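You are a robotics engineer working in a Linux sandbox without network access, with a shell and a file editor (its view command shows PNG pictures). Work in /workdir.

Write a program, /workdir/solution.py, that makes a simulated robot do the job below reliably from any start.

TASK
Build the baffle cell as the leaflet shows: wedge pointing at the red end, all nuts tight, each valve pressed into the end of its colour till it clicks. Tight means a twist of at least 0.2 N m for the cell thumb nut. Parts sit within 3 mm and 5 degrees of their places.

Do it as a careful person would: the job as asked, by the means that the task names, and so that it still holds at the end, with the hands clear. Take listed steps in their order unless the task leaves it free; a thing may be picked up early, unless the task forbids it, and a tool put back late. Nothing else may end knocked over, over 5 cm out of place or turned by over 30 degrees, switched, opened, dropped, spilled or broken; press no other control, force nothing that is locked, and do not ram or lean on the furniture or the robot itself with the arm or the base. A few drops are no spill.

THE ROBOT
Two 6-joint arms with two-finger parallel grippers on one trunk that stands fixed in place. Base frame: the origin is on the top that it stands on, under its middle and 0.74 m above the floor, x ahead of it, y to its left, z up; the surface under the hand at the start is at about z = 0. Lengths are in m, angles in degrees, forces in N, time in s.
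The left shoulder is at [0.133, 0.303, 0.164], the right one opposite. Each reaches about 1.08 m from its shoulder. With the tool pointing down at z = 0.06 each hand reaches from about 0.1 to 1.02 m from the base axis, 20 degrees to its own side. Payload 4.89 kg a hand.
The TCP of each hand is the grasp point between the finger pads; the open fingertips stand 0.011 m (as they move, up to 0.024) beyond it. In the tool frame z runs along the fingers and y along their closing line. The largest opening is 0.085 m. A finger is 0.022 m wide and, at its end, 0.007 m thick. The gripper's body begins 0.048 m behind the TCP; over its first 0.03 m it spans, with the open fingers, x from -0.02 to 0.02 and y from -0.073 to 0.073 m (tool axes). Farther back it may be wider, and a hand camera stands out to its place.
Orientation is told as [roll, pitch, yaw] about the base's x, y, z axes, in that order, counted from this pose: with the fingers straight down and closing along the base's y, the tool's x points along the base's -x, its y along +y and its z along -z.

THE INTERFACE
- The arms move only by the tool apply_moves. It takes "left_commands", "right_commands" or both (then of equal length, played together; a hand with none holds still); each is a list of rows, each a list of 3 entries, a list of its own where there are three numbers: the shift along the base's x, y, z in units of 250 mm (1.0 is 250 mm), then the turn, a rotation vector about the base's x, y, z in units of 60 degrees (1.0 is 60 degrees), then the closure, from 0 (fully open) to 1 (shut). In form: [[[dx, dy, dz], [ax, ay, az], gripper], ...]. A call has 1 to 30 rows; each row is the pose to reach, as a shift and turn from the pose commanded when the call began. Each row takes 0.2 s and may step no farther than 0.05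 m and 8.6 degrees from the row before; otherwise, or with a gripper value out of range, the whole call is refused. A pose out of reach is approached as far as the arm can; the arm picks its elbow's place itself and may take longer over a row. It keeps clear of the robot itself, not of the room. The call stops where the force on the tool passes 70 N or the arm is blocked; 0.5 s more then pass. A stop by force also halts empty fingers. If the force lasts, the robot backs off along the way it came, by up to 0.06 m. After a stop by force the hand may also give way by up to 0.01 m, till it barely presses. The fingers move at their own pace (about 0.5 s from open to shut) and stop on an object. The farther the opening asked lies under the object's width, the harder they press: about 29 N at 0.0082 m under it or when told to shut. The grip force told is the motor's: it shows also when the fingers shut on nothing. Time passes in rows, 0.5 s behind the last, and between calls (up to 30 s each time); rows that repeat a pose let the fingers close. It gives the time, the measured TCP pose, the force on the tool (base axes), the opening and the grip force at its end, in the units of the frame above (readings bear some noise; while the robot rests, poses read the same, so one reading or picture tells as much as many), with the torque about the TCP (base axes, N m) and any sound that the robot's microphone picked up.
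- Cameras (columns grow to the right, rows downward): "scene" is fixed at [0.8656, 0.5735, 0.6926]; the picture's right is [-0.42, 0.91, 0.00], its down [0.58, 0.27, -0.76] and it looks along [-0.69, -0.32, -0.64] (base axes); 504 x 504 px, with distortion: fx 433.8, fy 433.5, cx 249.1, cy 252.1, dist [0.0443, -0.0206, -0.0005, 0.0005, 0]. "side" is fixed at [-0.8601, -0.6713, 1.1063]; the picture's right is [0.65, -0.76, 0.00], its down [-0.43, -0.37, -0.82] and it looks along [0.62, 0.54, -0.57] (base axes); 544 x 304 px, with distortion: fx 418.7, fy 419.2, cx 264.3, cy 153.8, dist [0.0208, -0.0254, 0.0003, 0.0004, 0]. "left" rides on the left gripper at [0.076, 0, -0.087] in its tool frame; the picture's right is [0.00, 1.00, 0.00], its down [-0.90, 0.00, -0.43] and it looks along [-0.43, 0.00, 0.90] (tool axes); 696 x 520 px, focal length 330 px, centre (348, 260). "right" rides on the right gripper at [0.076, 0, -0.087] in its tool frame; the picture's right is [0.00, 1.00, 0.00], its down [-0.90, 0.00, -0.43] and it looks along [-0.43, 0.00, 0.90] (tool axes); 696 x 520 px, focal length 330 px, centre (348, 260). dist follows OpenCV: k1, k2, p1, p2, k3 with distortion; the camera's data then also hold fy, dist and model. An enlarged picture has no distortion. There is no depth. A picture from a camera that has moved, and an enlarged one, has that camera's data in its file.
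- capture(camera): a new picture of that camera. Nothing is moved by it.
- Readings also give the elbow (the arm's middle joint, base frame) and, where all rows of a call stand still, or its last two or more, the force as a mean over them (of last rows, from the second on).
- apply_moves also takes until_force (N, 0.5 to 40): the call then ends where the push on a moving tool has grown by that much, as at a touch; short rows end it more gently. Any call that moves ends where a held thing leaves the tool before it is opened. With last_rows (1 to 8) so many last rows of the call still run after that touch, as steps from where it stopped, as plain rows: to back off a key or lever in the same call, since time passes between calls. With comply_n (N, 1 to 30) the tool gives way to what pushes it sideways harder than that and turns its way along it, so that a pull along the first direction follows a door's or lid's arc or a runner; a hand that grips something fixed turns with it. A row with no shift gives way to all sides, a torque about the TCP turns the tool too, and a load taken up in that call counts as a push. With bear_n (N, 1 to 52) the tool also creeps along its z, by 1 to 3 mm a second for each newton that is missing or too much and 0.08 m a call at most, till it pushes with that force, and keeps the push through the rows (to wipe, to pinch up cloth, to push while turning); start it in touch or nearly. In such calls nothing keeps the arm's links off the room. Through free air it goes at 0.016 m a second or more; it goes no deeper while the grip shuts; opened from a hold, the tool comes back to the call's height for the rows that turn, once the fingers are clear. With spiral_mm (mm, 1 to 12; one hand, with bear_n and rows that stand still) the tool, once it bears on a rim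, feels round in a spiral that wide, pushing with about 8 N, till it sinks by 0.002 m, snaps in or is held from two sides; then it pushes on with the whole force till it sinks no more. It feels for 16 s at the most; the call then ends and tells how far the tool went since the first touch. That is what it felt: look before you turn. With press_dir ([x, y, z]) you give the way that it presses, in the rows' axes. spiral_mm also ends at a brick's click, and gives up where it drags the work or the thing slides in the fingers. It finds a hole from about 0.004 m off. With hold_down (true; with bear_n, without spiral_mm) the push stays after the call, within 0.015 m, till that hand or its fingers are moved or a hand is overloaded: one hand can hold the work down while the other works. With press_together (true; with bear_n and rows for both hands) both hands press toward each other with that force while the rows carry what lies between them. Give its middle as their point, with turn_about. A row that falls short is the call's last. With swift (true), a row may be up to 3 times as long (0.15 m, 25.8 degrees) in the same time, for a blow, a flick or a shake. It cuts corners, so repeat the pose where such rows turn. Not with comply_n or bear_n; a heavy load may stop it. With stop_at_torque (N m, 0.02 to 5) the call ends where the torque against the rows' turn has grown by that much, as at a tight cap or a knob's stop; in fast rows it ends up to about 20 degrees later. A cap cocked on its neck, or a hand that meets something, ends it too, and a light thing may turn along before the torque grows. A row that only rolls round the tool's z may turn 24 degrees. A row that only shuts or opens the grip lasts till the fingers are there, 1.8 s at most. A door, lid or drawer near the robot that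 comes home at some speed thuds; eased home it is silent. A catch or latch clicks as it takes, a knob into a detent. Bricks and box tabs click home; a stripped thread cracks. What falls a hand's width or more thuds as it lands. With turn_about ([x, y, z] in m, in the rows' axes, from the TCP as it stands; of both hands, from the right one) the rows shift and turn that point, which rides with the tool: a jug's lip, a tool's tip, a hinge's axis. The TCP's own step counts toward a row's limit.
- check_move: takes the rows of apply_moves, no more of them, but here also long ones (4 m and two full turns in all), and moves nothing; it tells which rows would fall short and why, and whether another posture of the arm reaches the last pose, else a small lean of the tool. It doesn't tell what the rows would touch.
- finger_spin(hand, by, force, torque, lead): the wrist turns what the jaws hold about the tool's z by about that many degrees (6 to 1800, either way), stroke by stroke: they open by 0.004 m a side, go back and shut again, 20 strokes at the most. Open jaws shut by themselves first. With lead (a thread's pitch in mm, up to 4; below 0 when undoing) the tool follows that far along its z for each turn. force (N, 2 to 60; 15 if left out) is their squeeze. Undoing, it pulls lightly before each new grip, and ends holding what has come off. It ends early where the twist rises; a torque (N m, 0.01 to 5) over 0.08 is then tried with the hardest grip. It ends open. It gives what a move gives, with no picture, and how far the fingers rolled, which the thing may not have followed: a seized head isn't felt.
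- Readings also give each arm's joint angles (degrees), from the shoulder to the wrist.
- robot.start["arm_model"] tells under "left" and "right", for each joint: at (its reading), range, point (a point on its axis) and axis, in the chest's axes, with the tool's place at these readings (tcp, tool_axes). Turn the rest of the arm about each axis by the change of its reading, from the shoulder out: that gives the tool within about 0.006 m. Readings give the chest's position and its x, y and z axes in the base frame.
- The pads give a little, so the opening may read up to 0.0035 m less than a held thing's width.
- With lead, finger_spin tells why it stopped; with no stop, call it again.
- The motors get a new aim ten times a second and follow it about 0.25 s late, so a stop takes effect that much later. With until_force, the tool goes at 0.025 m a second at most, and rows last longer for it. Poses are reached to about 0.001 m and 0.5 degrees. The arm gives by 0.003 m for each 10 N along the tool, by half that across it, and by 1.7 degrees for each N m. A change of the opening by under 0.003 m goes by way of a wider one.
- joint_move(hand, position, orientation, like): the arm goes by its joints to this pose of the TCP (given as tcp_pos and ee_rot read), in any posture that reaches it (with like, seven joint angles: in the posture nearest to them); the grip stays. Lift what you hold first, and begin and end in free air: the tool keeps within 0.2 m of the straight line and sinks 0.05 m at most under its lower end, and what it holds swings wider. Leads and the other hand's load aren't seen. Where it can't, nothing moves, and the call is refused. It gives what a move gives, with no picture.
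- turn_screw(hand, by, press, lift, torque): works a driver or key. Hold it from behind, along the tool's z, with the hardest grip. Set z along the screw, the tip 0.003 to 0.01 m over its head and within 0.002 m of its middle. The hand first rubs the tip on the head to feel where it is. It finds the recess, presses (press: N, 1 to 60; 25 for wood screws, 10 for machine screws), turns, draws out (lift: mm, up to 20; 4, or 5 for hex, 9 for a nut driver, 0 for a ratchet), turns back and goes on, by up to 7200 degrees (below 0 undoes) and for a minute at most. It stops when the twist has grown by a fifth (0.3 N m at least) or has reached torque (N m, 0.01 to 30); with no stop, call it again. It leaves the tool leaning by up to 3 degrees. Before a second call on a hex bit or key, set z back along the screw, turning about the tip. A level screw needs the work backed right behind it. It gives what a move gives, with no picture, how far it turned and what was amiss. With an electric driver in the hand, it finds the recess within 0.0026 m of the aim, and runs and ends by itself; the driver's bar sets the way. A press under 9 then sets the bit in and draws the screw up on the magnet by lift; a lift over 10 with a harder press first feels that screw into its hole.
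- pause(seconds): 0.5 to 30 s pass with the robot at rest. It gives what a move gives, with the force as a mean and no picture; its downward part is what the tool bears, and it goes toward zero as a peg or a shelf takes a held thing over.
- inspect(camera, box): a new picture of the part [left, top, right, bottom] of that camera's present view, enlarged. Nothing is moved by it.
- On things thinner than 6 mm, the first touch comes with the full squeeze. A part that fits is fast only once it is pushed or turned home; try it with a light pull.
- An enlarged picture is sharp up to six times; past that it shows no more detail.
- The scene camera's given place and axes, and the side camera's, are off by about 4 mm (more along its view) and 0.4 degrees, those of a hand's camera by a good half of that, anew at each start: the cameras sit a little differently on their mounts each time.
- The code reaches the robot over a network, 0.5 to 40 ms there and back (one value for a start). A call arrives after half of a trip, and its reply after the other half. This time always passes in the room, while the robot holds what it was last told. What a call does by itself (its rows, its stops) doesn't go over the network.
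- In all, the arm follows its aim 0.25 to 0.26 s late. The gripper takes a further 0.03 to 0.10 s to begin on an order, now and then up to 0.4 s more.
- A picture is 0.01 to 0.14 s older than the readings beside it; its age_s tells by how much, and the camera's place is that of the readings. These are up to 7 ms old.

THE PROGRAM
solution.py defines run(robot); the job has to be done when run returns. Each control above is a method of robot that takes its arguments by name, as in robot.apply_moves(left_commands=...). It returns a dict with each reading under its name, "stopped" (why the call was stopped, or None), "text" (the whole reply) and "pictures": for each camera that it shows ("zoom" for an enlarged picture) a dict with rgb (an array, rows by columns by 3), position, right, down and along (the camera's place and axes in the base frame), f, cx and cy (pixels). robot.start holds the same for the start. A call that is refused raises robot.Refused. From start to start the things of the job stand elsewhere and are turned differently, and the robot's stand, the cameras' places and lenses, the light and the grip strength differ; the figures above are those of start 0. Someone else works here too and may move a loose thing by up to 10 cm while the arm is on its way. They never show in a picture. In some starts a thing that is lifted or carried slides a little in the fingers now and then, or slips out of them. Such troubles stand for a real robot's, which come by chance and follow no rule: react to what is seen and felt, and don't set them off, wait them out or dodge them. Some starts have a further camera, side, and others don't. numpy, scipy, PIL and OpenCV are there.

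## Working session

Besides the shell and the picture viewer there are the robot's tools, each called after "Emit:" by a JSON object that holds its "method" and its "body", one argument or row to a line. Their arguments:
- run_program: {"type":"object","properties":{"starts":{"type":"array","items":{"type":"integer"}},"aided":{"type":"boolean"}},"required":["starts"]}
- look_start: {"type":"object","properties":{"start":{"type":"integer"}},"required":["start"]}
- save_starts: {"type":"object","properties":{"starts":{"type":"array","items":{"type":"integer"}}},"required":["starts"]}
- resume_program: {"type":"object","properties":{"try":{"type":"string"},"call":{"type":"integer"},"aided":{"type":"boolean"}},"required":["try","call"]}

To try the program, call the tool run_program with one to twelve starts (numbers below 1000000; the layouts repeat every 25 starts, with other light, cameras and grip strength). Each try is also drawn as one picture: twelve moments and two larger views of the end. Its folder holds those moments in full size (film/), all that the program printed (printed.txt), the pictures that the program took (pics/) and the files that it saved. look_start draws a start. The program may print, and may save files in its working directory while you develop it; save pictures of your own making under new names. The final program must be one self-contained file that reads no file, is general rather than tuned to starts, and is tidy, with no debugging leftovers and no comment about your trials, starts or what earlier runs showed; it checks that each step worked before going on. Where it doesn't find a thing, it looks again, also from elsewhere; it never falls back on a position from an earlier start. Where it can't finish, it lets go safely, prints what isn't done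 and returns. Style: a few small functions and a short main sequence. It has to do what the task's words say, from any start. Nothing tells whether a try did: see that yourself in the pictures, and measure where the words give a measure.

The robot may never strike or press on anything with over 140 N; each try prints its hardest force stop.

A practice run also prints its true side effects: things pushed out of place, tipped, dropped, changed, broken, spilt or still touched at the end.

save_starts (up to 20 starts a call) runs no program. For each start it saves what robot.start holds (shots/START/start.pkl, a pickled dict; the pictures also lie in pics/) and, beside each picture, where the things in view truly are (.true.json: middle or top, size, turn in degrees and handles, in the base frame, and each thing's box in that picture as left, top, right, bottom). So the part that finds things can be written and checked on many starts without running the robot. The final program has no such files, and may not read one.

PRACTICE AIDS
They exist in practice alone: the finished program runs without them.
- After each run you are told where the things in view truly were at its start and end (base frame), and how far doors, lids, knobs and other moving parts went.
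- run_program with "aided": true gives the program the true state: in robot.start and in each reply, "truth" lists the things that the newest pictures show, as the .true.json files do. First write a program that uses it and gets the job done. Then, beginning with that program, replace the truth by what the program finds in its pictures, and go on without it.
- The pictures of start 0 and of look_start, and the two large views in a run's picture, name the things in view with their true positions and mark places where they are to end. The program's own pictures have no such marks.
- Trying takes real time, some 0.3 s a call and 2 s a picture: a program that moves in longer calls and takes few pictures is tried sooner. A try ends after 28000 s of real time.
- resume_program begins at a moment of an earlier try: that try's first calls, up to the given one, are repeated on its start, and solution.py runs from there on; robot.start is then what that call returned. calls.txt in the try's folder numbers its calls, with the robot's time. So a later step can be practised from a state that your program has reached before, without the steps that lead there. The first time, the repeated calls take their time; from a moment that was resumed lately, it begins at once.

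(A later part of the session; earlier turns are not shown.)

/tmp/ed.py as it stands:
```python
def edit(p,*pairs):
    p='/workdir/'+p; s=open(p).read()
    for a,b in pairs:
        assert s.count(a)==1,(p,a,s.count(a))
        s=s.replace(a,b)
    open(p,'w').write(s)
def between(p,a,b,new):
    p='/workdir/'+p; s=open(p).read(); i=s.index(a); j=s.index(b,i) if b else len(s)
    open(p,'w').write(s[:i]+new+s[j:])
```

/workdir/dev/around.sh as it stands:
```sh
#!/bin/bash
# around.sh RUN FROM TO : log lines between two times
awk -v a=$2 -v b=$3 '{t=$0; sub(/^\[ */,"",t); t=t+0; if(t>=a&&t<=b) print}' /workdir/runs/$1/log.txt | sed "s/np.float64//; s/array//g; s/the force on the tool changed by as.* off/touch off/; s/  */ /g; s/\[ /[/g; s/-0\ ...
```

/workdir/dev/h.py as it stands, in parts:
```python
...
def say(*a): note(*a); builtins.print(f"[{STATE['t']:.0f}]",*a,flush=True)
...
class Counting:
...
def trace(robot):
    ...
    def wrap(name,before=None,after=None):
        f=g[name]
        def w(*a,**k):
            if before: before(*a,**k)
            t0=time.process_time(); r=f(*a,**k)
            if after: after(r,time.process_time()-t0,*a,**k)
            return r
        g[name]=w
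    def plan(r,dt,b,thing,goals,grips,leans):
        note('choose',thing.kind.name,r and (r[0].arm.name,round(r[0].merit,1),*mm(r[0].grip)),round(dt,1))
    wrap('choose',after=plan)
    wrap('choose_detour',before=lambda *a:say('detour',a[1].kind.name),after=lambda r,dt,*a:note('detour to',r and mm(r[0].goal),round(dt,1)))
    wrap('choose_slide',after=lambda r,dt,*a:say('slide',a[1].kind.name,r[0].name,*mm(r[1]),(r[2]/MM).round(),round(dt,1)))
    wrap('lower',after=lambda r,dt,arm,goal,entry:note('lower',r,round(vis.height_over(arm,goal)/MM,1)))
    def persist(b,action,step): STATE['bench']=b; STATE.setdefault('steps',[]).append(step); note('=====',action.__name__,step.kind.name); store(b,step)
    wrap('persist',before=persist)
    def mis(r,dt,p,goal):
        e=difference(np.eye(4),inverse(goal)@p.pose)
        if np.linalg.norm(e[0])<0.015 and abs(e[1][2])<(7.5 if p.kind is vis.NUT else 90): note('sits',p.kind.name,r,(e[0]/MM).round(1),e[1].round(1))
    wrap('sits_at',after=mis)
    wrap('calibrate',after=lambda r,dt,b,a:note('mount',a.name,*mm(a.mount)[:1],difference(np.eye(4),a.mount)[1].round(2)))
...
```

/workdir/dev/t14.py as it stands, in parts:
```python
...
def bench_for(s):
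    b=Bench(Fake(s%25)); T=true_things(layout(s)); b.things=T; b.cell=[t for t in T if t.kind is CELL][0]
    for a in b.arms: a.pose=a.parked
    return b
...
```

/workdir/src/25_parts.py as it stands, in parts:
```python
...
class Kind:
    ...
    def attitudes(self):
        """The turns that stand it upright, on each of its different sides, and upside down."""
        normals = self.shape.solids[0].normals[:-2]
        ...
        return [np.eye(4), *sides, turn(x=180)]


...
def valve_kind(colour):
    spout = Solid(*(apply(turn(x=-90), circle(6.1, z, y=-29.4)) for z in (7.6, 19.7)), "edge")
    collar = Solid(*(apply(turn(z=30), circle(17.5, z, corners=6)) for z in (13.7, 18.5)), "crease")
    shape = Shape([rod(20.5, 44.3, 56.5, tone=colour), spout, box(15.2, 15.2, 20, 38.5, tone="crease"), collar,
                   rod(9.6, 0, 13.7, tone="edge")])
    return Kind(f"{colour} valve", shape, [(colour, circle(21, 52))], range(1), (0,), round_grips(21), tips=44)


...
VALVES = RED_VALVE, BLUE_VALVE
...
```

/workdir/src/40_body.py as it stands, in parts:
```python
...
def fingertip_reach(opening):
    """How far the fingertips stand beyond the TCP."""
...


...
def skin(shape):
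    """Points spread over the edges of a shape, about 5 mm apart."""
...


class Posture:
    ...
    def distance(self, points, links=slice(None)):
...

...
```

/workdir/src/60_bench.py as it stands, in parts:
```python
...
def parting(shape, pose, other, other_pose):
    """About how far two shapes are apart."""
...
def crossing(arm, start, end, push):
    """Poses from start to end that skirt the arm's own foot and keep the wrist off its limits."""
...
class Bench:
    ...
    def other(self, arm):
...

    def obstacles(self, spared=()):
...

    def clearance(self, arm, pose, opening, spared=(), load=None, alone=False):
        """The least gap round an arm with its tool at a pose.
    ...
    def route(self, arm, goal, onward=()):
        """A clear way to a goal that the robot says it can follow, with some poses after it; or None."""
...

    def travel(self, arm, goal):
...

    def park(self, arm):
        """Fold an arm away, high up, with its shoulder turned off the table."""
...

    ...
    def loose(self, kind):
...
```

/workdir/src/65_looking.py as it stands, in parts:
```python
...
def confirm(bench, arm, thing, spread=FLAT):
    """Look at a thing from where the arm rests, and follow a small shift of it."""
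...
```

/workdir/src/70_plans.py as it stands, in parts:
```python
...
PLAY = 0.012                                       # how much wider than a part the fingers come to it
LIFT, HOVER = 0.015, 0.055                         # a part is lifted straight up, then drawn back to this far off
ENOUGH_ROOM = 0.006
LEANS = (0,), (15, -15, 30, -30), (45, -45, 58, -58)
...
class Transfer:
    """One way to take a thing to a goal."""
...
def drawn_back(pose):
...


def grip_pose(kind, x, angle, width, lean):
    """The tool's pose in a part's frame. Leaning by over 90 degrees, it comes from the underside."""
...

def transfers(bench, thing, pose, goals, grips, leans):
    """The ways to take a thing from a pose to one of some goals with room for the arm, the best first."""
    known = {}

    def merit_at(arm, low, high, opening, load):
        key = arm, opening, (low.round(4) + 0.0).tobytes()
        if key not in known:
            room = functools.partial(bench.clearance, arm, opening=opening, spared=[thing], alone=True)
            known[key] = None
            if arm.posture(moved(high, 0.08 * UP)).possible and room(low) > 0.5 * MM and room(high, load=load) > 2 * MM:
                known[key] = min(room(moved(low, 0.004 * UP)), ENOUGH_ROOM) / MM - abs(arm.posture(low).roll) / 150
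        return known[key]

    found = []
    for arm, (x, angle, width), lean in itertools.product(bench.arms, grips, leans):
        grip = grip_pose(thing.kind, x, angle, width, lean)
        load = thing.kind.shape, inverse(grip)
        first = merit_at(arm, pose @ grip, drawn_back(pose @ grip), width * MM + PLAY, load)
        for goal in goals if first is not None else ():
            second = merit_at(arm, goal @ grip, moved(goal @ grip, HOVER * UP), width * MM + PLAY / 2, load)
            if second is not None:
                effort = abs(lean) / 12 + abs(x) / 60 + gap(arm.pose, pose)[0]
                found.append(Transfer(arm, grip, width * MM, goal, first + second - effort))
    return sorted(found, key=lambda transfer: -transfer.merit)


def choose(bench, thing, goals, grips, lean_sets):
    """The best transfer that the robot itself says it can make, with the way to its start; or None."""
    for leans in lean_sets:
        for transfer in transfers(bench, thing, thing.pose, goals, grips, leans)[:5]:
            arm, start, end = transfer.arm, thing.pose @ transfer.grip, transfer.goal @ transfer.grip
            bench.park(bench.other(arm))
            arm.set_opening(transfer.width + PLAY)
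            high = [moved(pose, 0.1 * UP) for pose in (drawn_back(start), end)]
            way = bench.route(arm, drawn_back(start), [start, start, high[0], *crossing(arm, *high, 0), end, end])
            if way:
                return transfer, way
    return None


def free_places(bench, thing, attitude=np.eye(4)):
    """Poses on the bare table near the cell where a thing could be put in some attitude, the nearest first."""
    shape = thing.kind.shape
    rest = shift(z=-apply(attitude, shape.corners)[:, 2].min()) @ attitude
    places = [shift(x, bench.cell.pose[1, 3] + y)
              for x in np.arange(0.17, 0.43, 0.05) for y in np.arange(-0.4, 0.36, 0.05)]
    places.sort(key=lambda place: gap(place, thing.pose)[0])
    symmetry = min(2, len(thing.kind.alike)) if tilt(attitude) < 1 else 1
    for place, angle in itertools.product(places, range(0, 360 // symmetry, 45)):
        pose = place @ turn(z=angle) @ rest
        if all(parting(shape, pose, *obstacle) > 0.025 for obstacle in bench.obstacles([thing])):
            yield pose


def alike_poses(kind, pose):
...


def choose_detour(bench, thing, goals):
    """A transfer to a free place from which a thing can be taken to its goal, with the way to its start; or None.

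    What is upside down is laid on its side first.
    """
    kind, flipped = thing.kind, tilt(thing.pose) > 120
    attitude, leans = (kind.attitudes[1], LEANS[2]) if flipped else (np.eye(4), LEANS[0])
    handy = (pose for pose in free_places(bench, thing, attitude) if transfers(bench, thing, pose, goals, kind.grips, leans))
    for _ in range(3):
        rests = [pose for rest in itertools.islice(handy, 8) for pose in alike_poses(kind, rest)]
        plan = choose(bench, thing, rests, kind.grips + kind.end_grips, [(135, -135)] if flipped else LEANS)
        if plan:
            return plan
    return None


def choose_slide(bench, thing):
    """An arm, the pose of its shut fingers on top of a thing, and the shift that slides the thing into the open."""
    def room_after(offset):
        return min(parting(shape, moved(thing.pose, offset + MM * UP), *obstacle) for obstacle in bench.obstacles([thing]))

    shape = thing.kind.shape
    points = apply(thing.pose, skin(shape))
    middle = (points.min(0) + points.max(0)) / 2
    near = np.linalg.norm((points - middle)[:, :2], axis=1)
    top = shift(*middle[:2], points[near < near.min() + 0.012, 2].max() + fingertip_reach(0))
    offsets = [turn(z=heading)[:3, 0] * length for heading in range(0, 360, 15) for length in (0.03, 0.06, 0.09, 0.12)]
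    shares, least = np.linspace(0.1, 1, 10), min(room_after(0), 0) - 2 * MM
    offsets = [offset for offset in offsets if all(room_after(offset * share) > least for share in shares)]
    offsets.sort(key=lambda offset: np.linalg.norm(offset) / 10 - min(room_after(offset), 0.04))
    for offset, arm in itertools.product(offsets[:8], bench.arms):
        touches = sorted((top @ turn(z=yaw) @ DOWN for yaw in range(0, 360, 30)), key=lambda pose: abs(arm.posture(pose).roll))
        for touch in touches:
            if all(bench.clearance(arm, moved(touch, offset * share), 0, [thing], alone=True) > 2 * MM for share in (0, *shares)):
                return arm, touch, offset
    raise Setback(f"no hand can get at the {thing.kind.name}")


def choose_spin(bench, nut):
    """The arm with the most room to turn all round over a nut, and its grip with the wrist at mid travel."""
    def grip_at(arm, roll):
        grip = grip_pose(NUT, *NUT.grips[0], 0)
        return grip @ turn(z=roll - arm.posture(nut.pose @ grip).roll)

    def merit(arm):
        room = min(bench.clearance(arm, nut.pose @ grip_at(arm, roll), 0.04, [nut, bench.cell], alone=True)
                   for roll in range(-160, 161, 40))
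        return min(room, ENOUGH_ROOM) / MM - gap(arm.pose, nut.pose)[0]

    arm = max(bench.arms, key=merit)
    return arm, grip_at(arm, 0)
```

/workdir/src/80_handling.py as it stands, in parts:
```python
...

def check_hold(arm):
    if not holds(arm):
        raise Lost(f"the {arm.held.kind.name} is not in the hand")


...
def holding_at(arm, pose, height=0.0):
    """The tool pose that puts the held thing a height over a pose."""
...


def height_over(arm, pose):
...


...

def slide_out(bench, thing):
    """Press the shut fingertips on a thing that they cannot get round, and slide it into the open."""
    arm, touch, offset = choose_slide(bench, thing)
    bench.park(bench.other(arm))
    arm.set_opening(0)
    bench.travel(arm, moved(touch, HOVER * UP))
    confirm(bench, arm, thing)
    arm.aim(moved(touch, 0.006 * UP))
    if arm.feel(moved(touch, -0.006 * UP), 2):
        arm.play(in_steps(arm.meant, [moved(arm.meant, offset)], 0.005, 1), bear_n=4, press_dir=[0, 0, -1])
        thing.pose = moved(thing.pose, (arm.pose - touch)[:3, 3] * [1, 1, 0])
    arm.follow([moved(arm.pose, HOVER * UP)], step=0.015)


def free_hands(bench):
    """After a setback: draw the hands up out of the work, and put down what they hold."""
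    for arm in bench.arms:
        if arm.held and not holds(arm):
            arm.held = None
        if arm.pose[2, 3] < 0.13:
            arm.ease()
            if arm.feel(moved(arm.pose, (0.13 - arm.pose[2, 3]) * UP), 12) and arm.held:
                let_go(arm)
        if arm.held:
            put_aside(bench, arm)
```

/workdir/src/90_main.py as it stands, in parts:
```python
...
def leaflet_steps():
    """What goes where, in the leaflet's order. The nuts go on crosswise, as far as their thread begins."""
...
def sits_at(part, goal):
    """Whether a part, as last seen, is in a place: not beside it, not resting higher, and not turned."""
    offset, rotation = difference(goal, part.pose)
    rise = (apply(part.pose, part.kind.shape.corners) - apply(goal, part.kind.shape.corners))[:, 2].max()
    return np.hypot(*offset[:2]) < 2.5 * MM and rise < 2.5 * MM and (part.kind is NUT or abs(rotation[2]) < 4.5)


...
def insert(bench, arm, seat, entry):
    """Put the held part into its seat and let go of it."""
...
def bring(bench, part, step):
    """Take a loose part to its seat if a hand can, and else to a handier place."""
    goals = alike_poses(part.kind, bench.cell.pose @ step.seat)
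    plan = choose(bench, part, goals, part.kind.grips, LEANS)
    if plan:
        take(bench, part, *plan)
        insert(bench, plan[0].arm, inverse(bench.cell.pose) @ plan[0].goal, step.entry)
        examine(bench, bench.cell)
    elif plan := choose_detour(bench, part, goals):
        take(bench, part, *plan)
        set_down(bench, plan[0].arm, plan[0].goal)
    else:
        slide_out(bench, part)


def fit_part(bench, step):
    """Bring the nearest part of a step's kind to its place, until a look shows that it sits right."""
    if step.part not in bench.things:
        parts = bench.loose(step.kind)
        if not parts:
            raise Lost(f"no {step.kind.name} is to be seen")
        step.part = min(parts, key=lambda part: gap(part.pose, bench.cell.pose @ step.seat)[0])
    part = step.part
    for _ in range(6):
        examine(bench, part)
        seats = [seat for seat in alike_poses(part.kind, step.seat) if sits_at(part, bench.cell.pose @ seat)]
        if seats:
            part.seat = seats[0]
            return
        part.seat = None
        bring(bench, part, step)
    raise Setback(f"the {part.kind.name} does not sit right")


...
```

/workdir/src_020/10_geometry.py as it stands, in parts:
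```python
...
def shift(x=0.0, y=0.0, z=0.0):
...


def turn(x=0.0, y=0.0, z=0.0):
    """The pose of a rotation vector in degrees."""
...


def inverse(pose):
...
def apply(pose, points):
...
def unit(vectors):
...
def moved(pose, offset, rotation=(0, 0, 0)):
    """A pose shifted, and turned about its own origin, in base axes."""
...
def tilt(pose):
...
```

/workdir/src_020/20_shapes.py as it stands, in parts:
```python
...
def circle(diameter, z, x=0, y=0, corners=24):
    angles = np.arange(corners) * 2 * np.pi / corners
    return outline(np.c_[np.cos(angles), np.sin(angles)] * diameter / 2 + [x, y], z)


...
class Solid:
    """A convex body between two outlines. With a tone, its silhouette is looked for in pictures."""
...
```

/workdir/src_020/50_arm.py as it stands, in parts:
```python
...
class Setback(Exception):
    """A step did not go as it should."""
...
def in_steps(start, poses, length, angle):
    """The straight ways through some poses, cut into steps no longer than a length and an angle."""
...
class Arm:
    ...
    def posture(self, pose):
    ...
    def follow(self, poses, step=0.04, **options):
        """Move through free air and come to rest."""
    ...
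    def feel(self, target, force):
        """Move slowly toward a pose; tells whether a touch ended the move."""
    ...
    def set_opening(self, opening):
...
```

```bash
cd /workdir; dev/around.sh 021_start131 1900 2400 210
```

```text
[1927.7 #2] ===== fit_part blue valve
[1935.3 #8] o001 examine blue valve right 0.5 [391.1 207.1 16.5] [-62.5 -111.9 116.1] moved [1.3 1.5 11.1] [35.7 13.1 -0.5]
[1935.3 #8] choose blue valve None 0.9
[1935.3 #8] detour blue valve
[1935.3 #8] choose blue valve None 0.7
[1935.3 #8] choose blue valve None 0.7
[1935.3 #8] choose blue valve None 0.9
[1935.3 #8] detour to None 33.6
[1935.3 #8] slide blue valve left [372.9 182.4 48.3] [46.6 173.9 0 ] [31. 116. 0] 1.1
[1977.6 #14] o002 confirm blue valve left 0.32 [391.2 206.5 16.5] [-63.1 -111.1 115.7] moved [0.2 -0.7 0 ] [0 0 -0.8]
[1977.6 #14] Setback: the blue valve is not where it was.
[2030.8 #40] o003 things 5.1 [('cell base', 299, 105, 0), ('leaflet', 509, 81, 0), ('blue valve', 362, 165, -40), ('fitting stand', 413, 162, 0)]
[2043.8 #48] o004 examine cell base left 0.7 [297.2 103. 0 ] [0 0 -90.9] moved [-1.8 -2. 0 ] [0 0 1.1]
[2057.1 #55] o005 examine blue valve left 0.56 [384.2 210 7.5] [80.9 60.5 -97.5] moved [22.2 45. 47.5] [80.9 60.5 -97.5]
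[2069.8 #61] o006 examine blue valve left 0.65 [384.1 210.3 8.1] [81.4 61.8 -97.5] moved [-0.1 0.3 0.7] [1.2 0.3 0 ]
[2069.8 #61] choose blue valve None 2.2
[2069.8 #61] detour blue valve
[2069.8 #61] choose blue valve None 2.0
[2069.8 #61] choose blue valve None 1.8
[2069.8 #61] choose blue valve None 2.0
[2069.8 #61] detour to None 54.4
[2069.8 #61] slide blue valve left [370.1 183.6 45.3] [46.6 173.9 0 ] [0 120 0] 1.2
[2104.3 #65] o007 confirm blue valve left 0.62 [384.1 210.5 8.1] [81.6 61.7 -97.6] moved [0 0.2 0 ] [0 0 -0.2]
[2112.0 #69] play {'until_force': 2} 5 (left hand): touch off [0.5 0.4 3.4] F [-0.3, -0.5, 0.6] w 0.0
[2117.3 #70] play {'bear_n': 4, 'press_dir': [0, 0, -1]} None off [0 -0.6 -1. ] F [0.8, -1.2, 4.1] w 0.0
[2128.1 #78] o008 examine blue valve left 0.63 [389.7 313.6 8. ] [89. 44.6 -86.8] moved [5.1 -16.8 -0.1] [-7.3 -16.1 -2.2]
[2128.1 #78] choose blue valve None 1.6
[2128.1 #78] detour blue valve
[2128.1 #78] choose blue valve None 1.5
[2128.1 #78] choose blue valve None 1.6
[2128.1 #78] choose blue valve None 1.4
[2128.1 #78] detour to None 50.8
[2128.1 #78] slide blue valve left [373.5 287.6 44.3] [0 180 0] [15. 26. 0] 2.0
[2165.6 #82] o009 confirm blue valve left 0.54 [389.6 313.9 8. ] [88.7 45. -86.4] moved [-0.2 0.3 0 ] [0 0 0.5]
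[2173.2 #86] play {'until_force': 2} 4 (left hand): touch off [0.3 0.2 4.2] F [-0.1, -0.6, 0.3] w 0.0002
[2174.9 #87] play {'bear_n': 4, 'press_dir': [0, 0, -1]} None off [0.5 -0.5 -1.1] F [-1.3, -2.1, 6.8] w 0.0002
[2185.9 #95] o010 examine blue valve left 0.6 [397.8 331.2 8.4] [89.2 45.1 -87.1] moved [-7.6 -8.4 0.4] [0.4 0.3 -0.7]
[2185.9 #95] choose blue valve None 1.4
[2185.9 #95] detour blue valve
[2185.9 #95] choose blue valve None 1.4
[2185.9 #95] choose blue valve None 1.5
[2185.9 #95] choose blue valve None 1.4
[2185.9 #95] detour to None 45.3
[2185.9 #95] slide blue valve left [381.4 305.3 44.5] [0 180 0] [30 0 0] 1.9
[2222.5 #99] o011 confirm blue valve left 0.55 [397.6 331.3 8.4] [89. 45.3 -86.9] moved [-0.2 0.1 0 ] [0 0 0.3]
[2230.1 #103] play {'until_force': 2} 5 (left hand): touch off [-0.2 -0.4 4. ] F [0.3, -0.2, -0.2] w 0.0
[2231.8 #104] play {'bear_n': 4, 'press_dir': [0, 0, -1]} None off [0.3 0.5 -0.9] F [0.1, 0.7, 2.6] w 0.0
[2242.6 #112] o012 examine blue valve left 0.68 [425.5 329.4 8.2] [83.3 59.9 -96.8] moved [-2.2 -1.9 -0.2] [6.6 13.9 1.2]
[2250.7 #114] choose blue valve ('left', (5.7), ([-17.1, 0 , 61.1]), ([0., 135., 0])) 1.8
[2253.7 #116] o013 confirm blue valve left 0.61 [425.6 329.2 8.2] [83.2 60 -96.7] moved [0.1 -0.3 0 ] [0 0 0.2]
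[2261.9 #120] play {'until_force': 6} None off [0.2 -0.3 0 ] F [-0.2, -0.3, 0.2] w 0.0335
[2261.9 #121] o014 confirm blue valve left 0.54 [425.6 328.8 8.2] [83.3 59.9 -96.7] moved [-0.1 -0.4 0 ] [0 0 -0.1]
[2265.3 #123] play {'until_force': 10} None off [-0.1 -0.2 -0.8] F [-0.8, -0.1, -0.8] w 0.0206
[2273.8 #128] o015 confirm cell base left 0.68 [297.2 103. 0 ] [0 0 -90.9] moved [0.1 0 0 ] [0 0 0]
[2273.8 #129] o016 look_in_hand blue valve left 0.66 [31.3 -0.2 55.3] [-1. -135.1 -0.1] moved [0.2 0 0 ] [0 -0.2 -0.8]
[2281.7 #133] heard: snap
[2281.7 #133] play {'until_force': 5} 7 (left hand): touch off [-0.1 -0.2 2.7] F [0.6, -0.1, -1.7] w 0.0206
[2281.7 #133] lower True 0.1
[2294.1 #144] o017 examine cell base left 0.73 [297.1 103. 0 ] [0 0 -90.9] moved [-0.2 0 0 ] [0 0 0]
[2302.3 #150] o018 examine blue valve left 0.65 [295.3 -17.2 22.6] [0 0 -91.9] moved [0.1 -0.1 -0.4] [0 0 -1.]
[2302.3 #150] sits blue valve True [0.1 0.1 -0.4] [0 0 -1.]
[2310.8 #152] choose red valve ('left', (11.8), ([0 , 0 , 68.2]), ([109.6, -142.8, 0 ])) 2.2
[2314.8 #154] o019 confirm red valve left 0.45 [298.7 223. 23. ] [0 0 -91.3] moved [-0.3 0 0 ] [0 0 -0.4]
```

```bash
cd /workdir; python - <<'E'
import sys; sys.path.insert(0,'/tmp')
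from ed import *
between('src/70_plans.py','def transfers','def free_places','''def transfers(bench, thing, pose, goals, grips, leans):
    """The ways to take a thing from a pose to one of some goals with room for the arm."""
    known = {}

    def merit_at(arm, low, high, opening, load):
        key = arm, opening, (low.round(4) + 0.0).tobytes()
        if key not in known:
            room = functools.partial(bench.clearance, arm, opening=opening, spared=[thing], alone=True)
            known[key] = None
            if arm.posture(moved(high, 0.08 * UP)).possible and room(low) > 0.5 * MM and room(high, load=load) > 2 * MM:
                known[key] = min(room(moved(low, 0.004 * UP)), ENOUGH_ROOM) / MM - abs(arm.posture(low).roll) / 150
        return known[key]

    for (x, angle, width), lean, arm in itertools.product(grips, leans, bench.arms):
        grip = grip_pose(thing.kind, x, angle, width, lean)
        load = thing.kind.shape, inverse(grip)
        first = merit_at(arm, pose @ grip, drawn_back(pose @ grip), width * MM + PLAY, load)
        for goal in goals if first is not None else ():
            second = merit_at(arm, goal @ grip, moved(goal @ grip, HOVER * UP), width * MM + PLAY / 2, load)
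            if second is not None:
                effort = abs(lean) / 12 + abs(x) / 60 + gap(arm.pose, pose)[0]
                yield Transfer(arm, grip, width * MM, goal, first + second - effort)


def choose(bench, thing, goals, grips, lean_sets):
    """The best transfer that the robot itself says it can make, with the way to its start; or None."""
    for leans in lean_sets:
        found = transfers(bench, thing, thing.pose, goals, grips, leans)
        for transfer in sorted(found, key=lambda transfer: -transfer.merit)[:5]:
            arm, start, end = transfer.arm, thing.pose @ transfer.grip, transfer.goal @ transfer.grip
            bench.park(bench.other(arm))
            arm.set_opening(transfer.width + PLAY)
            high = [moved(pose, 0.1 * UP) for pose in (drawn_back(start), end)]
            way = bench.route(arm, drawn_back(start), [start, start, high[0], *crossing(arm, *high, 0), end, end])
            if way:
                return transfer, way
    return None


''')
between('src/70_plans.py','def choose_detour','def choose_spin','''def choose_detour(bench, thing, goals):
    """A transfer to a free place from which a thing can be taken to its goal, with the way to its start; or None.

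    What is upside down is laid on its side first.
    """
    kind, flipped = thing.kind, tilt(thing.pose) > 120
    attitude, leans = (kind.attitudes[1], LEANS[2]) if flipped else (np.eye(4), LEANS[0])
    handy = (pose for pose in free_places(bench, thing, attitude)
             if any(transfers(bench, thing, pose, goals, kind.grips, leans)))
    for _ in range(3):
        rests = [pose for rest in itertools.islice(handy, 12) for pose in alike_poses(kind, rest)[:1 if flipped else 2]]
        plan = choose(bench, thing, rests, kind.grips + kind.end_grips, [(135, -135)] if flipped else LEANS)
        if plan:
            return plan
    return None


def summit(thing):
    """The point on top of a thing's middle."""
    points = apply(thing.pose, skin(thing.kind.shape))
    middle = (points.min(0) + points.max(0))[:2] / 2
    distances = np.linalg.norm(points[:, :2] - middle, axis=1)
    return np.r_[middle, points[distances < distances.min() + 0.012, 2].max()]


def sliding_strokes(bench, thing):
    """Fingertip places and shifts that slide a thing into the open, the best first."""
    def room_after(offset):
        pose = moved(thing.pose, offset + MM * UP)
        return min(parting(thing.kind.shape, pose, *obstacle) for obstacle in bench.obstacles([thing]))

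    top, least = summit(thing), min(room_after(0), 0) - 2 * MM
    offsets = [turn(z=heading)[:3, 0] * length for heading in range(0, 360, 15) for length in (0.03, 0.06, 0.09, 0.13)]
    offsets = [offset for offset in offsets if 0.1 < (top + offset)[0] < 0.47
               and all(room_after(offset * share) > least for share in np.linspace(0.1, 1, 10))]
    offsets.sort(key=lambda offset: np.linalg.norm(offset) / 10 - min(room_after(offset), 0.08))
    return [(top, offset) for offset in offsets[:12]]


def toppling_strokes(thing):
    """Fingertip places and shifts that tip a flat thing off its edge, top up if there is room."""
    ways = [unit(thing.pose[:3, 2] * [side, side, 0]) for side in (-1, 1)]
    return [(summit(thing) - 0.022 * way - 0.008 * UP, 0.035 * way + 0.012 * UP) for way in ways]


def choose_stroke(bench, thing, strokes):
    """The first of some strokes that an arm has room for: the arm, its pose with shut fingers, and the shift."""
    for (place, offset), arm in itertools.product(strokes, bench.arms):
        poses = [shift(*(place + fingertip_reach(0) * UP)) @ turn(z=yaw) @ DOWN for yaw in range(0, 360, 30)]
        for pose in sorted(poses, key=lambda pose: abs(arm.posture(pose).roll)):
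            way = [moved(pose, HOVER * UP), pose, *in_steps(pose, [moved(pose, offset)], 0.01, 1)]
            if all(bench.clearance(arm, step, 0, [thing], alone=True) > 2 * MM for step in way):
                return arm, pose, offset
    raise Setback(f"no hand can get at the {thing.kind.name}")


''')
between('src/80_handling.py','def slide_out','def free_hands','''def nudge(bench, thing):
    """Move a thing that no hand gets round with the shut fingertips: tip it off its edge, or slide it into the open."""
    on_edge = 60 < tilt(thing.pose) < 120 and thing.kind not in VALVES
    arm, start, offset = choose_stroke(bench, thing, toppling_strokes(thing) if on_edge else sliding_strokes(bench, thing))
    bench.park(bench.other(arm))
    arm.set_opening(0)
    bench.travel(arm, moved(start, HOVER * UP))
    confirm(bench, arm, thing)
    arm.aim(moved(start, 0.006 * UP))
    if on_edge:
        arm.follow([start, moved(start, offset)], step=0.005, until_force=5)
    elif arm.feel(moved(start, -0.006 * UP), 2):
        arm.play(in_steps(arm.meant, [moved(arm.meant, offset)], 0.005, 1), bear_n=4, press_dir=[0, 0, -1])
    thing.pose = moved(thing.pose, (arm.pose - start)[:3, 3] * [1, 1, 0] * (0.4 if on_edge else 0.9))
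    arm.follow([moved(arm.pose, HOVER * UP)], step=0.015)


''')
edit('src/90_main.py',('slide_out(bench, part)','nudge(bench, part)'),
('''    return np.hypot(*offset[:2]) < 2.5 * MM and rise < 2.5 * MM and (part.kind is NUT or abs(rotation[2]) < 4.5)
''','''    straight = np.linalg.norm(rotation) < 4.5 or part.kind in (NUT, *VALVES) and tilt(part.pose) < 8
    return np.hypot(*offset[:2]) < 2.5 * MM and rise < 2.5 * MM and straight
'''),
('''        check_hold(arm)
        if height_over(arm, goal) > entry - 0.003:
''','''        if not (clicks and "snap" in arm.sounds):
            check_hold(arm)
        if height_over(arm, goal) > entry - 0.003:
'''),
('''        if seats:
''','''        if seats and (part.seat is not None or part.kind not in VALVES):  # a valve must have been heard to click
'''))
edit('dev/h.py',("wrap('choose_slide',after=lambda r,dt,*a:say('slide',","wrap('choose_stroke',after=lambda r,dt,*a:say('stroke',"))
E
cd dev; cat > t22.py <<'E'
"""offline: run the whole plan on every layout with a teleporting robot"""
from t14 import *
import time,vis
def play(self,poses,**o):
    self.pose=self.meant=poses[-1]; self.width=(1-self.closure)*FULL_OPENING
    if self.held: self.width=self.w; self.held.pose=self.pose@self.load
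vis.Arm.play=play
def move(b,part,plan,over):
    t,way=plan; arm=t.arm; arm.follow(way); arm.pose=part.pose@t.grip; arm.held,arm.load,arm.w=part,inverse(t.grip),t.width; arm.closure=1
    arm.play([drawn_back(arm.pose)]); b.travel(arm,holding_at(arm,t.goal,over)); arm.play([holding_at(arm,t.goal)]); arm.held=None; arm.closure=.6; arm.play([drawn_back(arm.pose)])
def fit_offline(b,part,step):
    out=''
    for _ in range(6):
        goals=alike_poses(part.kind,b.cell.pose@step.seat)
        if plan:=choose(b,part,goals,part.kind.grips,LEANS):
            move(b,part,plan,max(step.entry+.02,.04)); part.seat=step.seat; lean=round(tilt(plan[0].grip@DOWN))
            return out+plan[0].arm.name[0]+(str(lean) if lean else '')
        elif plan:=choose_detour(b,part,goals): move(b,part,plan,HOVER); out+='D'
        else:
            on_edge=60<tilt(part.pose)<120 and part.kind not in VALVES
            arm,start,off=choose_stroke(b,part,toppling_strokes(part) if on_edge else sliding_strokes(b,part)); out+='T' if on_edge else 'S'
            part.pose=shift(*(part.pose[:2,3]+off[:2]*.4))@turn(z=30) if on_edge else moved(part.pose,off*.9)
    return out+'FAIL'
if __name__=='__main__':
  for s in map(int,sys.argv[1:]):
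    b=bench_for(s); res=[]; t0=time.time()
    for a in b.arms: a.meant=a.pose
    for step in leaflet_steps():
        part=min(b.loose(step.kind),key=lambda p:gap(p.pose,b.cell.pose@step.seat)[0])
        try: res.append(fit_offline(b,part,step))
        except Setback as e:
            res.append(f'[{e}]'); part.pose=b.cell.pose@step.seat; part.seat=step.seat
            for a in b.arms: a.held=None; a.pose=a.meant=a.parked
    print(s,*res,round(time.time()-t0),flush=True)
E
(python t22.py $(seq 0 12) > /tmp/o1.txt 2>&1 & python t22.py $(seq 13 24) > /tmp/o2.txt 2>&1; wait); cat /tmp/o1.txt /tmp/o2.txt
```

```text
0 l r l r30 l15 l l l l l l l 18
1 r r r l30 l30 l15 l r15 r r r r15 21
2 r r15 r r15 l l l l l l l l 18
3 r l15 l r r l l l l l l l 18
4 l l l r r r r r r l l l 15
5 r r r l45 l15 l r r r r l l 21
6 r r r r r r r r r r r r 19
7 l15 l l r r l l l l l l l 18
8 Dl l r r30 l15 l l l l l l l 16
9 l l l r r r r r r r r r 20
10 l r15 r r r l l l l l l l 17
11 r l l r r r r r r r r r 15
12 l l l r r15 r r r r r r r 14
13 l l l l r r r r r r r l 17
14 r r15 r r r15 r r r r r r r 16
15 r r r r r15 l l l l l l l 18
16 r r l r r l l l l l l l 19
17 l l l r r r r r r r r r 19
18 r r l r r15 r r r r r r r 17
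19 r r r r r30 l r r l l l l 16
20 r r r l45 l15 l15 l r r l l l15 22
21 r r r l r l l l l l l l 17
22 l r30 r r r l l l l l l l 21
23 l l30 l r Dr l l l l l l l 19
24 l l l r r l l l l l l l 22
```

```bash
cd /workdir/dev; cat > t23.py <<'E'
"""offline: fallen parts at random places near the cell"""
from t22 import *
def fallen(b,part,rng):
    k=part.kind
    if k in VALVES: att=turn(y=88)@turn(z=rng.choice([0,180,-90 ,90])); att=att if apply(att,k.shape.corners)[:,2].min()>-0.013 else turn(y=88)
    elif k is WINDOW or k is STRIP: att=np.eye(4)
    else:
        A=k.attitudes if k is NUT else k.attitudes[:-1]; att=A[0] if rng.random()<.3 else A[rng.integers(1,len(A))]
    rest=shift(z=-apply(att,k.shape.corners)[:,2].min())@att
    while True:
        P=b.cell.pose@shift(rng.uniform(-.2,.2),rng.uniform(-.12,.12))@turn(z=rng.uniform(0,360))@rest
        for z in (0,.013,.027):
            Q=moved(P,z*UP)
            if z and CELL.shape.distance(b.cell.pose,(Q[:3,3]*[1,1,0]+.005*UP)[None])[0]>-.01: break
            if all(parting(k.shape,moved(Q,.0012*UP),*o)>.001 for o in b.obstacles([part])) and .1<Q[0,3]<.47: return Q
for seed in range(int(sys.argv[1]),int(sys.argv[2])):
    rng=np.random.default_rng(seed); b=bench_for(seed); n=rng.choice([0,1,2,3,4,5,6,7,9,10,11,10,11]); t0=time.time()
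    for a in b.arms: a.meant=a.pose
    for i,step in enumerate(leaflet_steps()[:n+1]):
        part=min(b.loose(step.kind),key=lambda p:gap(p.pose,b.cell.pose@step.seat)[0])
        if i<n: part.seat=moved(step.seat,-.007*UP*(step.kind is NUT)); part.pose=b.cell.pose@part.seat
    part.pose=fallen(b,part,rng); L=inverse(b.cell.pose)@part.pose
    try: r=fit_offline(b,part,step)
    except Setback as e: r=f'[{e}]'
    print(seed,part.kind.name,(L[:3,3]/MM).round().astype(int),round(tilt(L)),r,round(time.time()-t0),flush=True)
E
(timeout 560 python t23.py 0 45 > /tmp/o1.txt 2>&1 & timeout 560 python t23.py 45 90 > /tmp/o2.txt 2>&1; wait); cat /tmp/o1.txt /tmp/o2.txt | sort -k2,3 | cut -c1-110
```

```text
37 bar baffle [-172   49    9] 90 Tr 3
60 bar baffle [193 110   0] 0 r 1
65 bar baffle [-50 -65  16] 90 [no hand can get at the bar baffle] 135
74 bar baffle [  10 -119    9] 90 Tr30 2
10 blue valve [-117   79    9] 88 l30 1
15 blue valve [ 29 -85   9] 88 l30 1
2 blue valve [-81  75   9] 88 l45 3
22 blue valve [-16 117   9] 88 Dr 5
29 blue valve [-148 -115    9] 88 l30 1
3 blue valve [-162  -16    9] 88 r30 1
39 blue valve [32 70  9] 88 l45 1
45 blue valve [ 12 111   9] 88 l58 2
50 blue valve [195 -25   9] 88 Sl45 8
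52 blue valve [ 20 112   9] 88 l30 1
55 blue valve [148 -68   9] 88 Sr30 8
59 blue valve [189 -95   9] 88 r58 1
66 blue valve [  77 -102    9] 88 r45 10
67 blue valve [-58 -99   9] 88 SSl58 20
7 blue valve [159  66   9] 88 Dr 4
71 blue valve [-118 -109    9] 88 SSSSSSFAIL 22
72 blue valve [163 -36   9] 88 r30 1
73 blue valve [-112 -112    9] 88 SSDr 22
86 blue valve [-147  -23    9] 88 l45 2
11 diamond baffle [-145   69   11] 90 Dr 2
14 diamond baffle [81 86 11] 90 Dl 2
30 diamond baffle [-163   22   11] 90 [no hand can get at the diamond baffle] 3
35 diamond baffle [174 107  11] 90 Tr 2
42 diamond baffle [190  63  11] 90 Tr 2
47 diamond baffle [-14 -95  11] 90 [no hand can get at the diamond baffle] 2
48 diamond baffle [109 -69  11] 90 Dr 2
79 diamond baffle [ 169 -111    0] 0 r 0
0 red valve [ -92 -110    9] 88 l45 3
13 red valve [-169  107    9] 88 r58 1
17 red valve [199  80   9] 88 r30 1
18 red valve [188  15   9] 88 Sl58 10
20 red valve [-16 -91   9] 88 l30 1
26 red valve [-106 -104    9] 88 r45 2
32 red valve [ 75 113   9] 88 l30 1
33 red valve [27 98  9] 88 SSSDl 16
4 red valve [  5 114   9] 88 l30 1
53 red valve [ 77 120   9] 88 Sr45 10
78 red valve [166   4   9] 88 l30 1
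8 red valve [195 -44   9] 88 l58 1
80 red valve [-193 -111    9] 88 [no hand can get at the red valve] 5
82 red valve [142 -68   9] 88 l45 1
83 red valve [-182   31    9] 88 Dl 3
85 red valve [152  70   9] 88 Dl 5
21 spacer strip [  83 -102    0] 0 l 1
24 spacer strip [-155 -100    0] 0 r 0
36 spacer strip [-134 -100    0] 0 r 0
38 spacer strip [-87  63   0] 0 Dr 2
51 spacer strip [-76 116   0] 0 r 1
54 spacer strip [-156 -114    0] 0 r 1
56 spacer strip [  16 -117    0] 0 r 1
1 thumb nut [-142  108   14] 180 SSSSSSFAIL 42
12 thumb nut [-124  -77   13] 90 Tr 6
16 thumb nut [-162  -36   14] 180 SSSSSSFAIL 46
19 thumb nut [ -90 -106   13] 90 [no hand can get at the thumb nut] 6
25 thumb nut [-151  -66    0] 0 l15 3
28 thumb nut [ 106 -112   14] 180 SSSSSSFAIL 39
31 thumb nut [-184 -108    0] 0 r 1
40 thumb nut [ 177 -106   14] 180 SSSSSSFAIL 62
41 thumb nut [-150   78   14] 180 SSSSSSFAIL 35
43 thumb nut [-192   81    0] 0 l 2
44 thumb nut [143 -81   0] 0 l 2
46 thumb nut [-166   31    0] 0 r 1
5 thumb nut [-180  120   14] 180 SSSSSSFAIL 32
58 thumb nut [-103  -70   13] 90 r45 38
64 thumb nut [-174  -44   14] 180 SSSSSSFAIL 48
68 thumb nut [ 77 -89  13] 90 r30 3
70 thumb nut [-71 112  13] 90 r58 2
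75 thumb nut [101 102   0] 0 l 2
76 thumb nut [-177  -42   14] 180 SSSSSSFAIL 60
84 thumb nut [100  92  14] 180 SSSSSSFAIL 37
87 thumb nut [183 -40  14] 180 SSSSSSFAIL 57
88 thumb nut [-151  -79   13] 90 Tl 10
23 wedge baffle [-149  -93   13] 90 Tr 2
27 wedge baffle [-83 106  13] 90 Tl 2
34 wedge baffle [115  91  11] 90 [no hand can get at the wedge baffle] 8
49 wedge baffle [-195   66   13] 90 [no hand can get at the wedge baffle] 2
57 wedge baffle [-105   96   13] 90 [no hand can get at the wedge baffle] 3
69 wedge baffle [ 82 111  12] 90 Dr 2
77 wedge baffle [-44  72  13] 90 [no hand can get at the wedge baffle] 7
81 wedge baffle [165  27   0] 0 r 0
62 window [  83 -104    0] 0 r 2
63 window [-108 -106    0] 0 r 2
6 window [-180 -110    0] 0 r 1
61 window [-195  -94    0] 0 r 2
9 window [-52 118   0] 0 l 2
```

```bash
cd /workdir; python - <<'E'
import sys; sys.path.insert(0,'/tmp')
from ed import *
edit('src/20_shapes.py',('angles = np.arange(corners) * 2','angles = (np.arange(corners) - 0.5) * 2'))
edit('src/25_parts.py',('Solid(*(apply(turn(z=30), circle(17.5, z, corners=6)) for z in (13.7, 18.5)), "crease")','Solid(*(circle(17.5, z, corners=6) for z in (13.7, 18.5)), "crease")'))
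between('src/70_plans.py','def sliding_strokes','def choose_spin','''def strokes(bench, thing):
    """Fingertip places and shifts: rising ones tip a flat thing off its edge, level ones slide a thing into the open."""
    def room_after(offset):
        pose = moved(thing.pose, offset + MM * UP)
        return min(parting(thing.kind.shape, pose, *obstacle) for obstacle in bench.obstacles([thing]))

    top, least = summit(thing), min(room_after(0), 0) - 2 * MM
    if 60 < tilt(thing.pose) < 120 and thing.kind not in VALVES:
        for way in (unit(thing.pose[:3, 2] * [side, side, 0]) for side in (-1, 1)):
            if room_after(0.025 * way) > 0.005:
                yield top - 0.022 * way - 0.008 * UP, 0.035 * way + 0.012 * UP
    offsets = [turn(z=heading)[:3, 0] * length for heading in range(0, 360, 15) for length in (0.03, 0.06, 0.09, 0.13)]
    offsets.sort(key=lambda offset: np.linalg.norm(offset) / 10 - min(room_after(offset), 0.08))
    for offset in offsets:
        if 0.1 < (top + offset)[0] < 0.47 and all(room_after(offset * share) > least for share in np.linspace(0.1, 1, 10)):
            yield top, offset


def choose_stroke(bench, thing):
    """The first stroke that an arm has room for: the arm, its pose with shut fingers, and the shift."""
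    for (place, offset), lean in ((stroke, lean) for lean in (0, 20) for stroke in strokes(bench, thing)):
        poses = [shift(*place) @ turn(z=yaw) @ turn(x=side * lean) @ DOWN @ shift(z=-fingertip_reach(0))
                 for yaw in range(0, 360, 30) for side in ((-1, 1) if lean else (0,))]
        for arm in bench.arms:
            for pose in sorted(poses, key=lambda pose: abs(arm.posture(pose).roll)):
                way = [pose, *in_steps(pose, [moved(pose, offset)], 0.01, 1), moved(pose, HOVER * UP)]
                if all(bench.clearance(arm, step, 0, [thing], alone=True) > 2 * MM for step in way):
                    return arm, pose, offset
    raise Setback(f"no hand can get at the {thing.kind.name}")


''')
edit('src/80_handling.py',('''    on_edge = 60 < tilt(thing.pose) < 120 and thing.kind not in VALVES
    arm, start, offset = choose_stroke(bench, thing, toppling_strokes(thing) if on_edge else sliding_strokes(bench, thing))
''','''    arm, start, offset = choose_stroke(bench, thing)
    on_edge = offset[2] > 0
'''))
edit('dev/t22.py',('''            on_edge=60<tilt(part.pose)<120 and part.kind not in VALVES
            arm,start,off=choose_stroke(b,part,toppling_strokes(part) if on_edge else sliding_strokes(b,part)); out''','''            arm,start,off=choose_stroke(b,part); on_edge=off[2]>0
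            if os.environ.get('V'): print(mm(part.pose),part.pose[:3,2],off)
            out'''))
edit('dev/t23.py',('range(int(sys.argv[1]),int(sys.argv[2]))','map(int,sys.argv[1:])'))
E
cd dev; (V=1 timeout 560 python t23.py 71 80 33 73 1 16 28 40 41 5 64 > /tmp/o1.txt 2>&1 & timeout 560 python t23.py 30 47 19 34 49 57 77 76 84 87 65 > /tmp/o2.txt 2>&1; wait); cat /tmp/o1.txt /tmp/o2.txt | cut -c1-150
```

```text
(array([193.5, 258.6,   8.6]), array([-64.7, -69.8, -67. ])) [-0.076  0.997  0.035] [-0.064 -0.064  0.   ]
(array([136.2, 201.4,   8.6]), array([-64.7, -69.8, -67. ])) [-0.076  0.997  0.035] [-0.03  0.    0.  ]
(array([109.2, 201.4,   8.6]), array([-64.7, -69.8, -67. ])) [-0.076  0.997  0.035] [-0.008 -0.029  0.   ]
(array([102.2, 175.3,   8.6]), array([-64.7, -69.8, -67. ])) [-0.076  0.997  0.035] [0.03 0.   0.  ]
(array([129.2, 175.3,   8.6]), array([-64.7, -69.8, -67. ])) [-0.076  0.997  0.035] [0.   0.03 0.  ]
(array([129.2, 202.3,   8.6]), array([-64.7, -69.8, -67. ])) [-0.076  0.997  0.035] [-0.03  0.    0.  ]
71 blue valve [-118 -109    9] 88 SSSSSSFAIL 15
80 red valve [-193 -111    9] 88 [no hand can get at the red valve] 13
(array([412.9, 261.2,   8.6]), array([124.8,  -0.5, 129.2])) [ 0.999 -0.008  0.035] [-0.   -0.03  0.  ]
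(array([412.9, 234.2,   8.6]), array([124.8,  -0.5, 129.2])) [ 0.999 -0.008  0.035] [-0.   -0.03  0.  ]
(array([412.9, 207.2,   8.6]), array([124.8,  -0.5, 129.2])) [ 0.999 -0.008  0.035] [-0.034 -0.126  0.   ]
33 red valve [27 98  9] 88 SSSDl 19
(array([146.1, 168.9,   8.6]), array([ 44. , -79.8,  45.5])) [-0.534 -0.845  0.035] [-0.026  0.015  0.   ]
(array([122.8, 182.4,   8.6]), array([ 44. , -79.8,  45.5])) [-0.534 -0.845  0.035] [0.   0.03 0.  ]
73 blue valve [-112 -112    9] 88 SSDr 23
1 thumb nut [-142  108   14] 180 Dr58 5
(array([292.5, 269.4,  14.3]), array([ 70.7, 165.5,   0. ])) [ 0.  0. -1.] [0.045 0.078 0.   ]
16 thumb nut [-162  -36   14] 180 SDl30 9
(array([376.5, 222.8,  14.3]), array([ 88.5, 156.7,   0. ])) [ 0.  0. -1.] [0.034 0.126 0.   ]
(array([406.8, 335.8,  14.3]), array([ 88.5, 156.7,   0. ])) [ 0.  0. -1.] [0.008 0.029 0.   ]
28 thumb nut [ 106 -112   14] 180 SSDl30 18
40 thumb nut [ 177 -106   14] 180 Dr45 17
41 thumb nut [-150   78   14] 180 Dl58 9
(array([395.9, 503.4,  14.3]), array([ 48.3, 173.4,   0. ])) [ 0.  0. -1.] [0.   0.06 0.  ]
(array([395.9, 557.4,  14.3]), array([ 48.3, 173.4,   0. ])) [ 0.  0. -1.] [0.   0.03 0.  ]
(array([395.9, 584.4,  14.3]), array([ 48.3, 173.4,   0. ])) [ 0.  0. -1.] [0.021 0.021 0.   ]
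(array([415. , 603.5,  14.3]), array([ 48.3, 173.4,   0. ])) [ 0.  0. -1.] [0.03 0.   0.  ]
(array([442. , 603.5,  14.3]), array([ 48.3, 173.4,   0. ])) [ 0.  0. -1.] [0.026 0.015 0.   ]
(array([465.4, 617. ,  14.3]), array([ 48.3, 173.4,   0. ])) [ 0.  0. -1.] [0.   0.03 0.  ]
5 thumb nut [-180  120   14] 180 SSSSSSFAIL 48
64 thumb nut [-174  -44   14] 180 Dr58 6
30 diamond baffle [-163   22   11] 90 STl15 6
47 diamond baffle [-14 -95  11] 90 SDr 4
19 thumb nut [ -90 -106   13] 90 l58 2
34 wedge baffle [115  91  11] 90 Tr 2
49 wedge baffle [-195   66   13] 90 STl 16
57 wedge baffle [-105   96   13] 90 [no hand can get at the wedge baffle] 11
77 wedge baffle [-44  72  13] 90 STl 4
76 thumb nut [-177  -42   14] 180 Dr30 4
84 thumb nut [100  92  14] 180 SDl30 11
87 thumb nut [183 -40  14] 180 SDl45 19
65 bar baffle [-50 -65  16] 90 Tr 190
```

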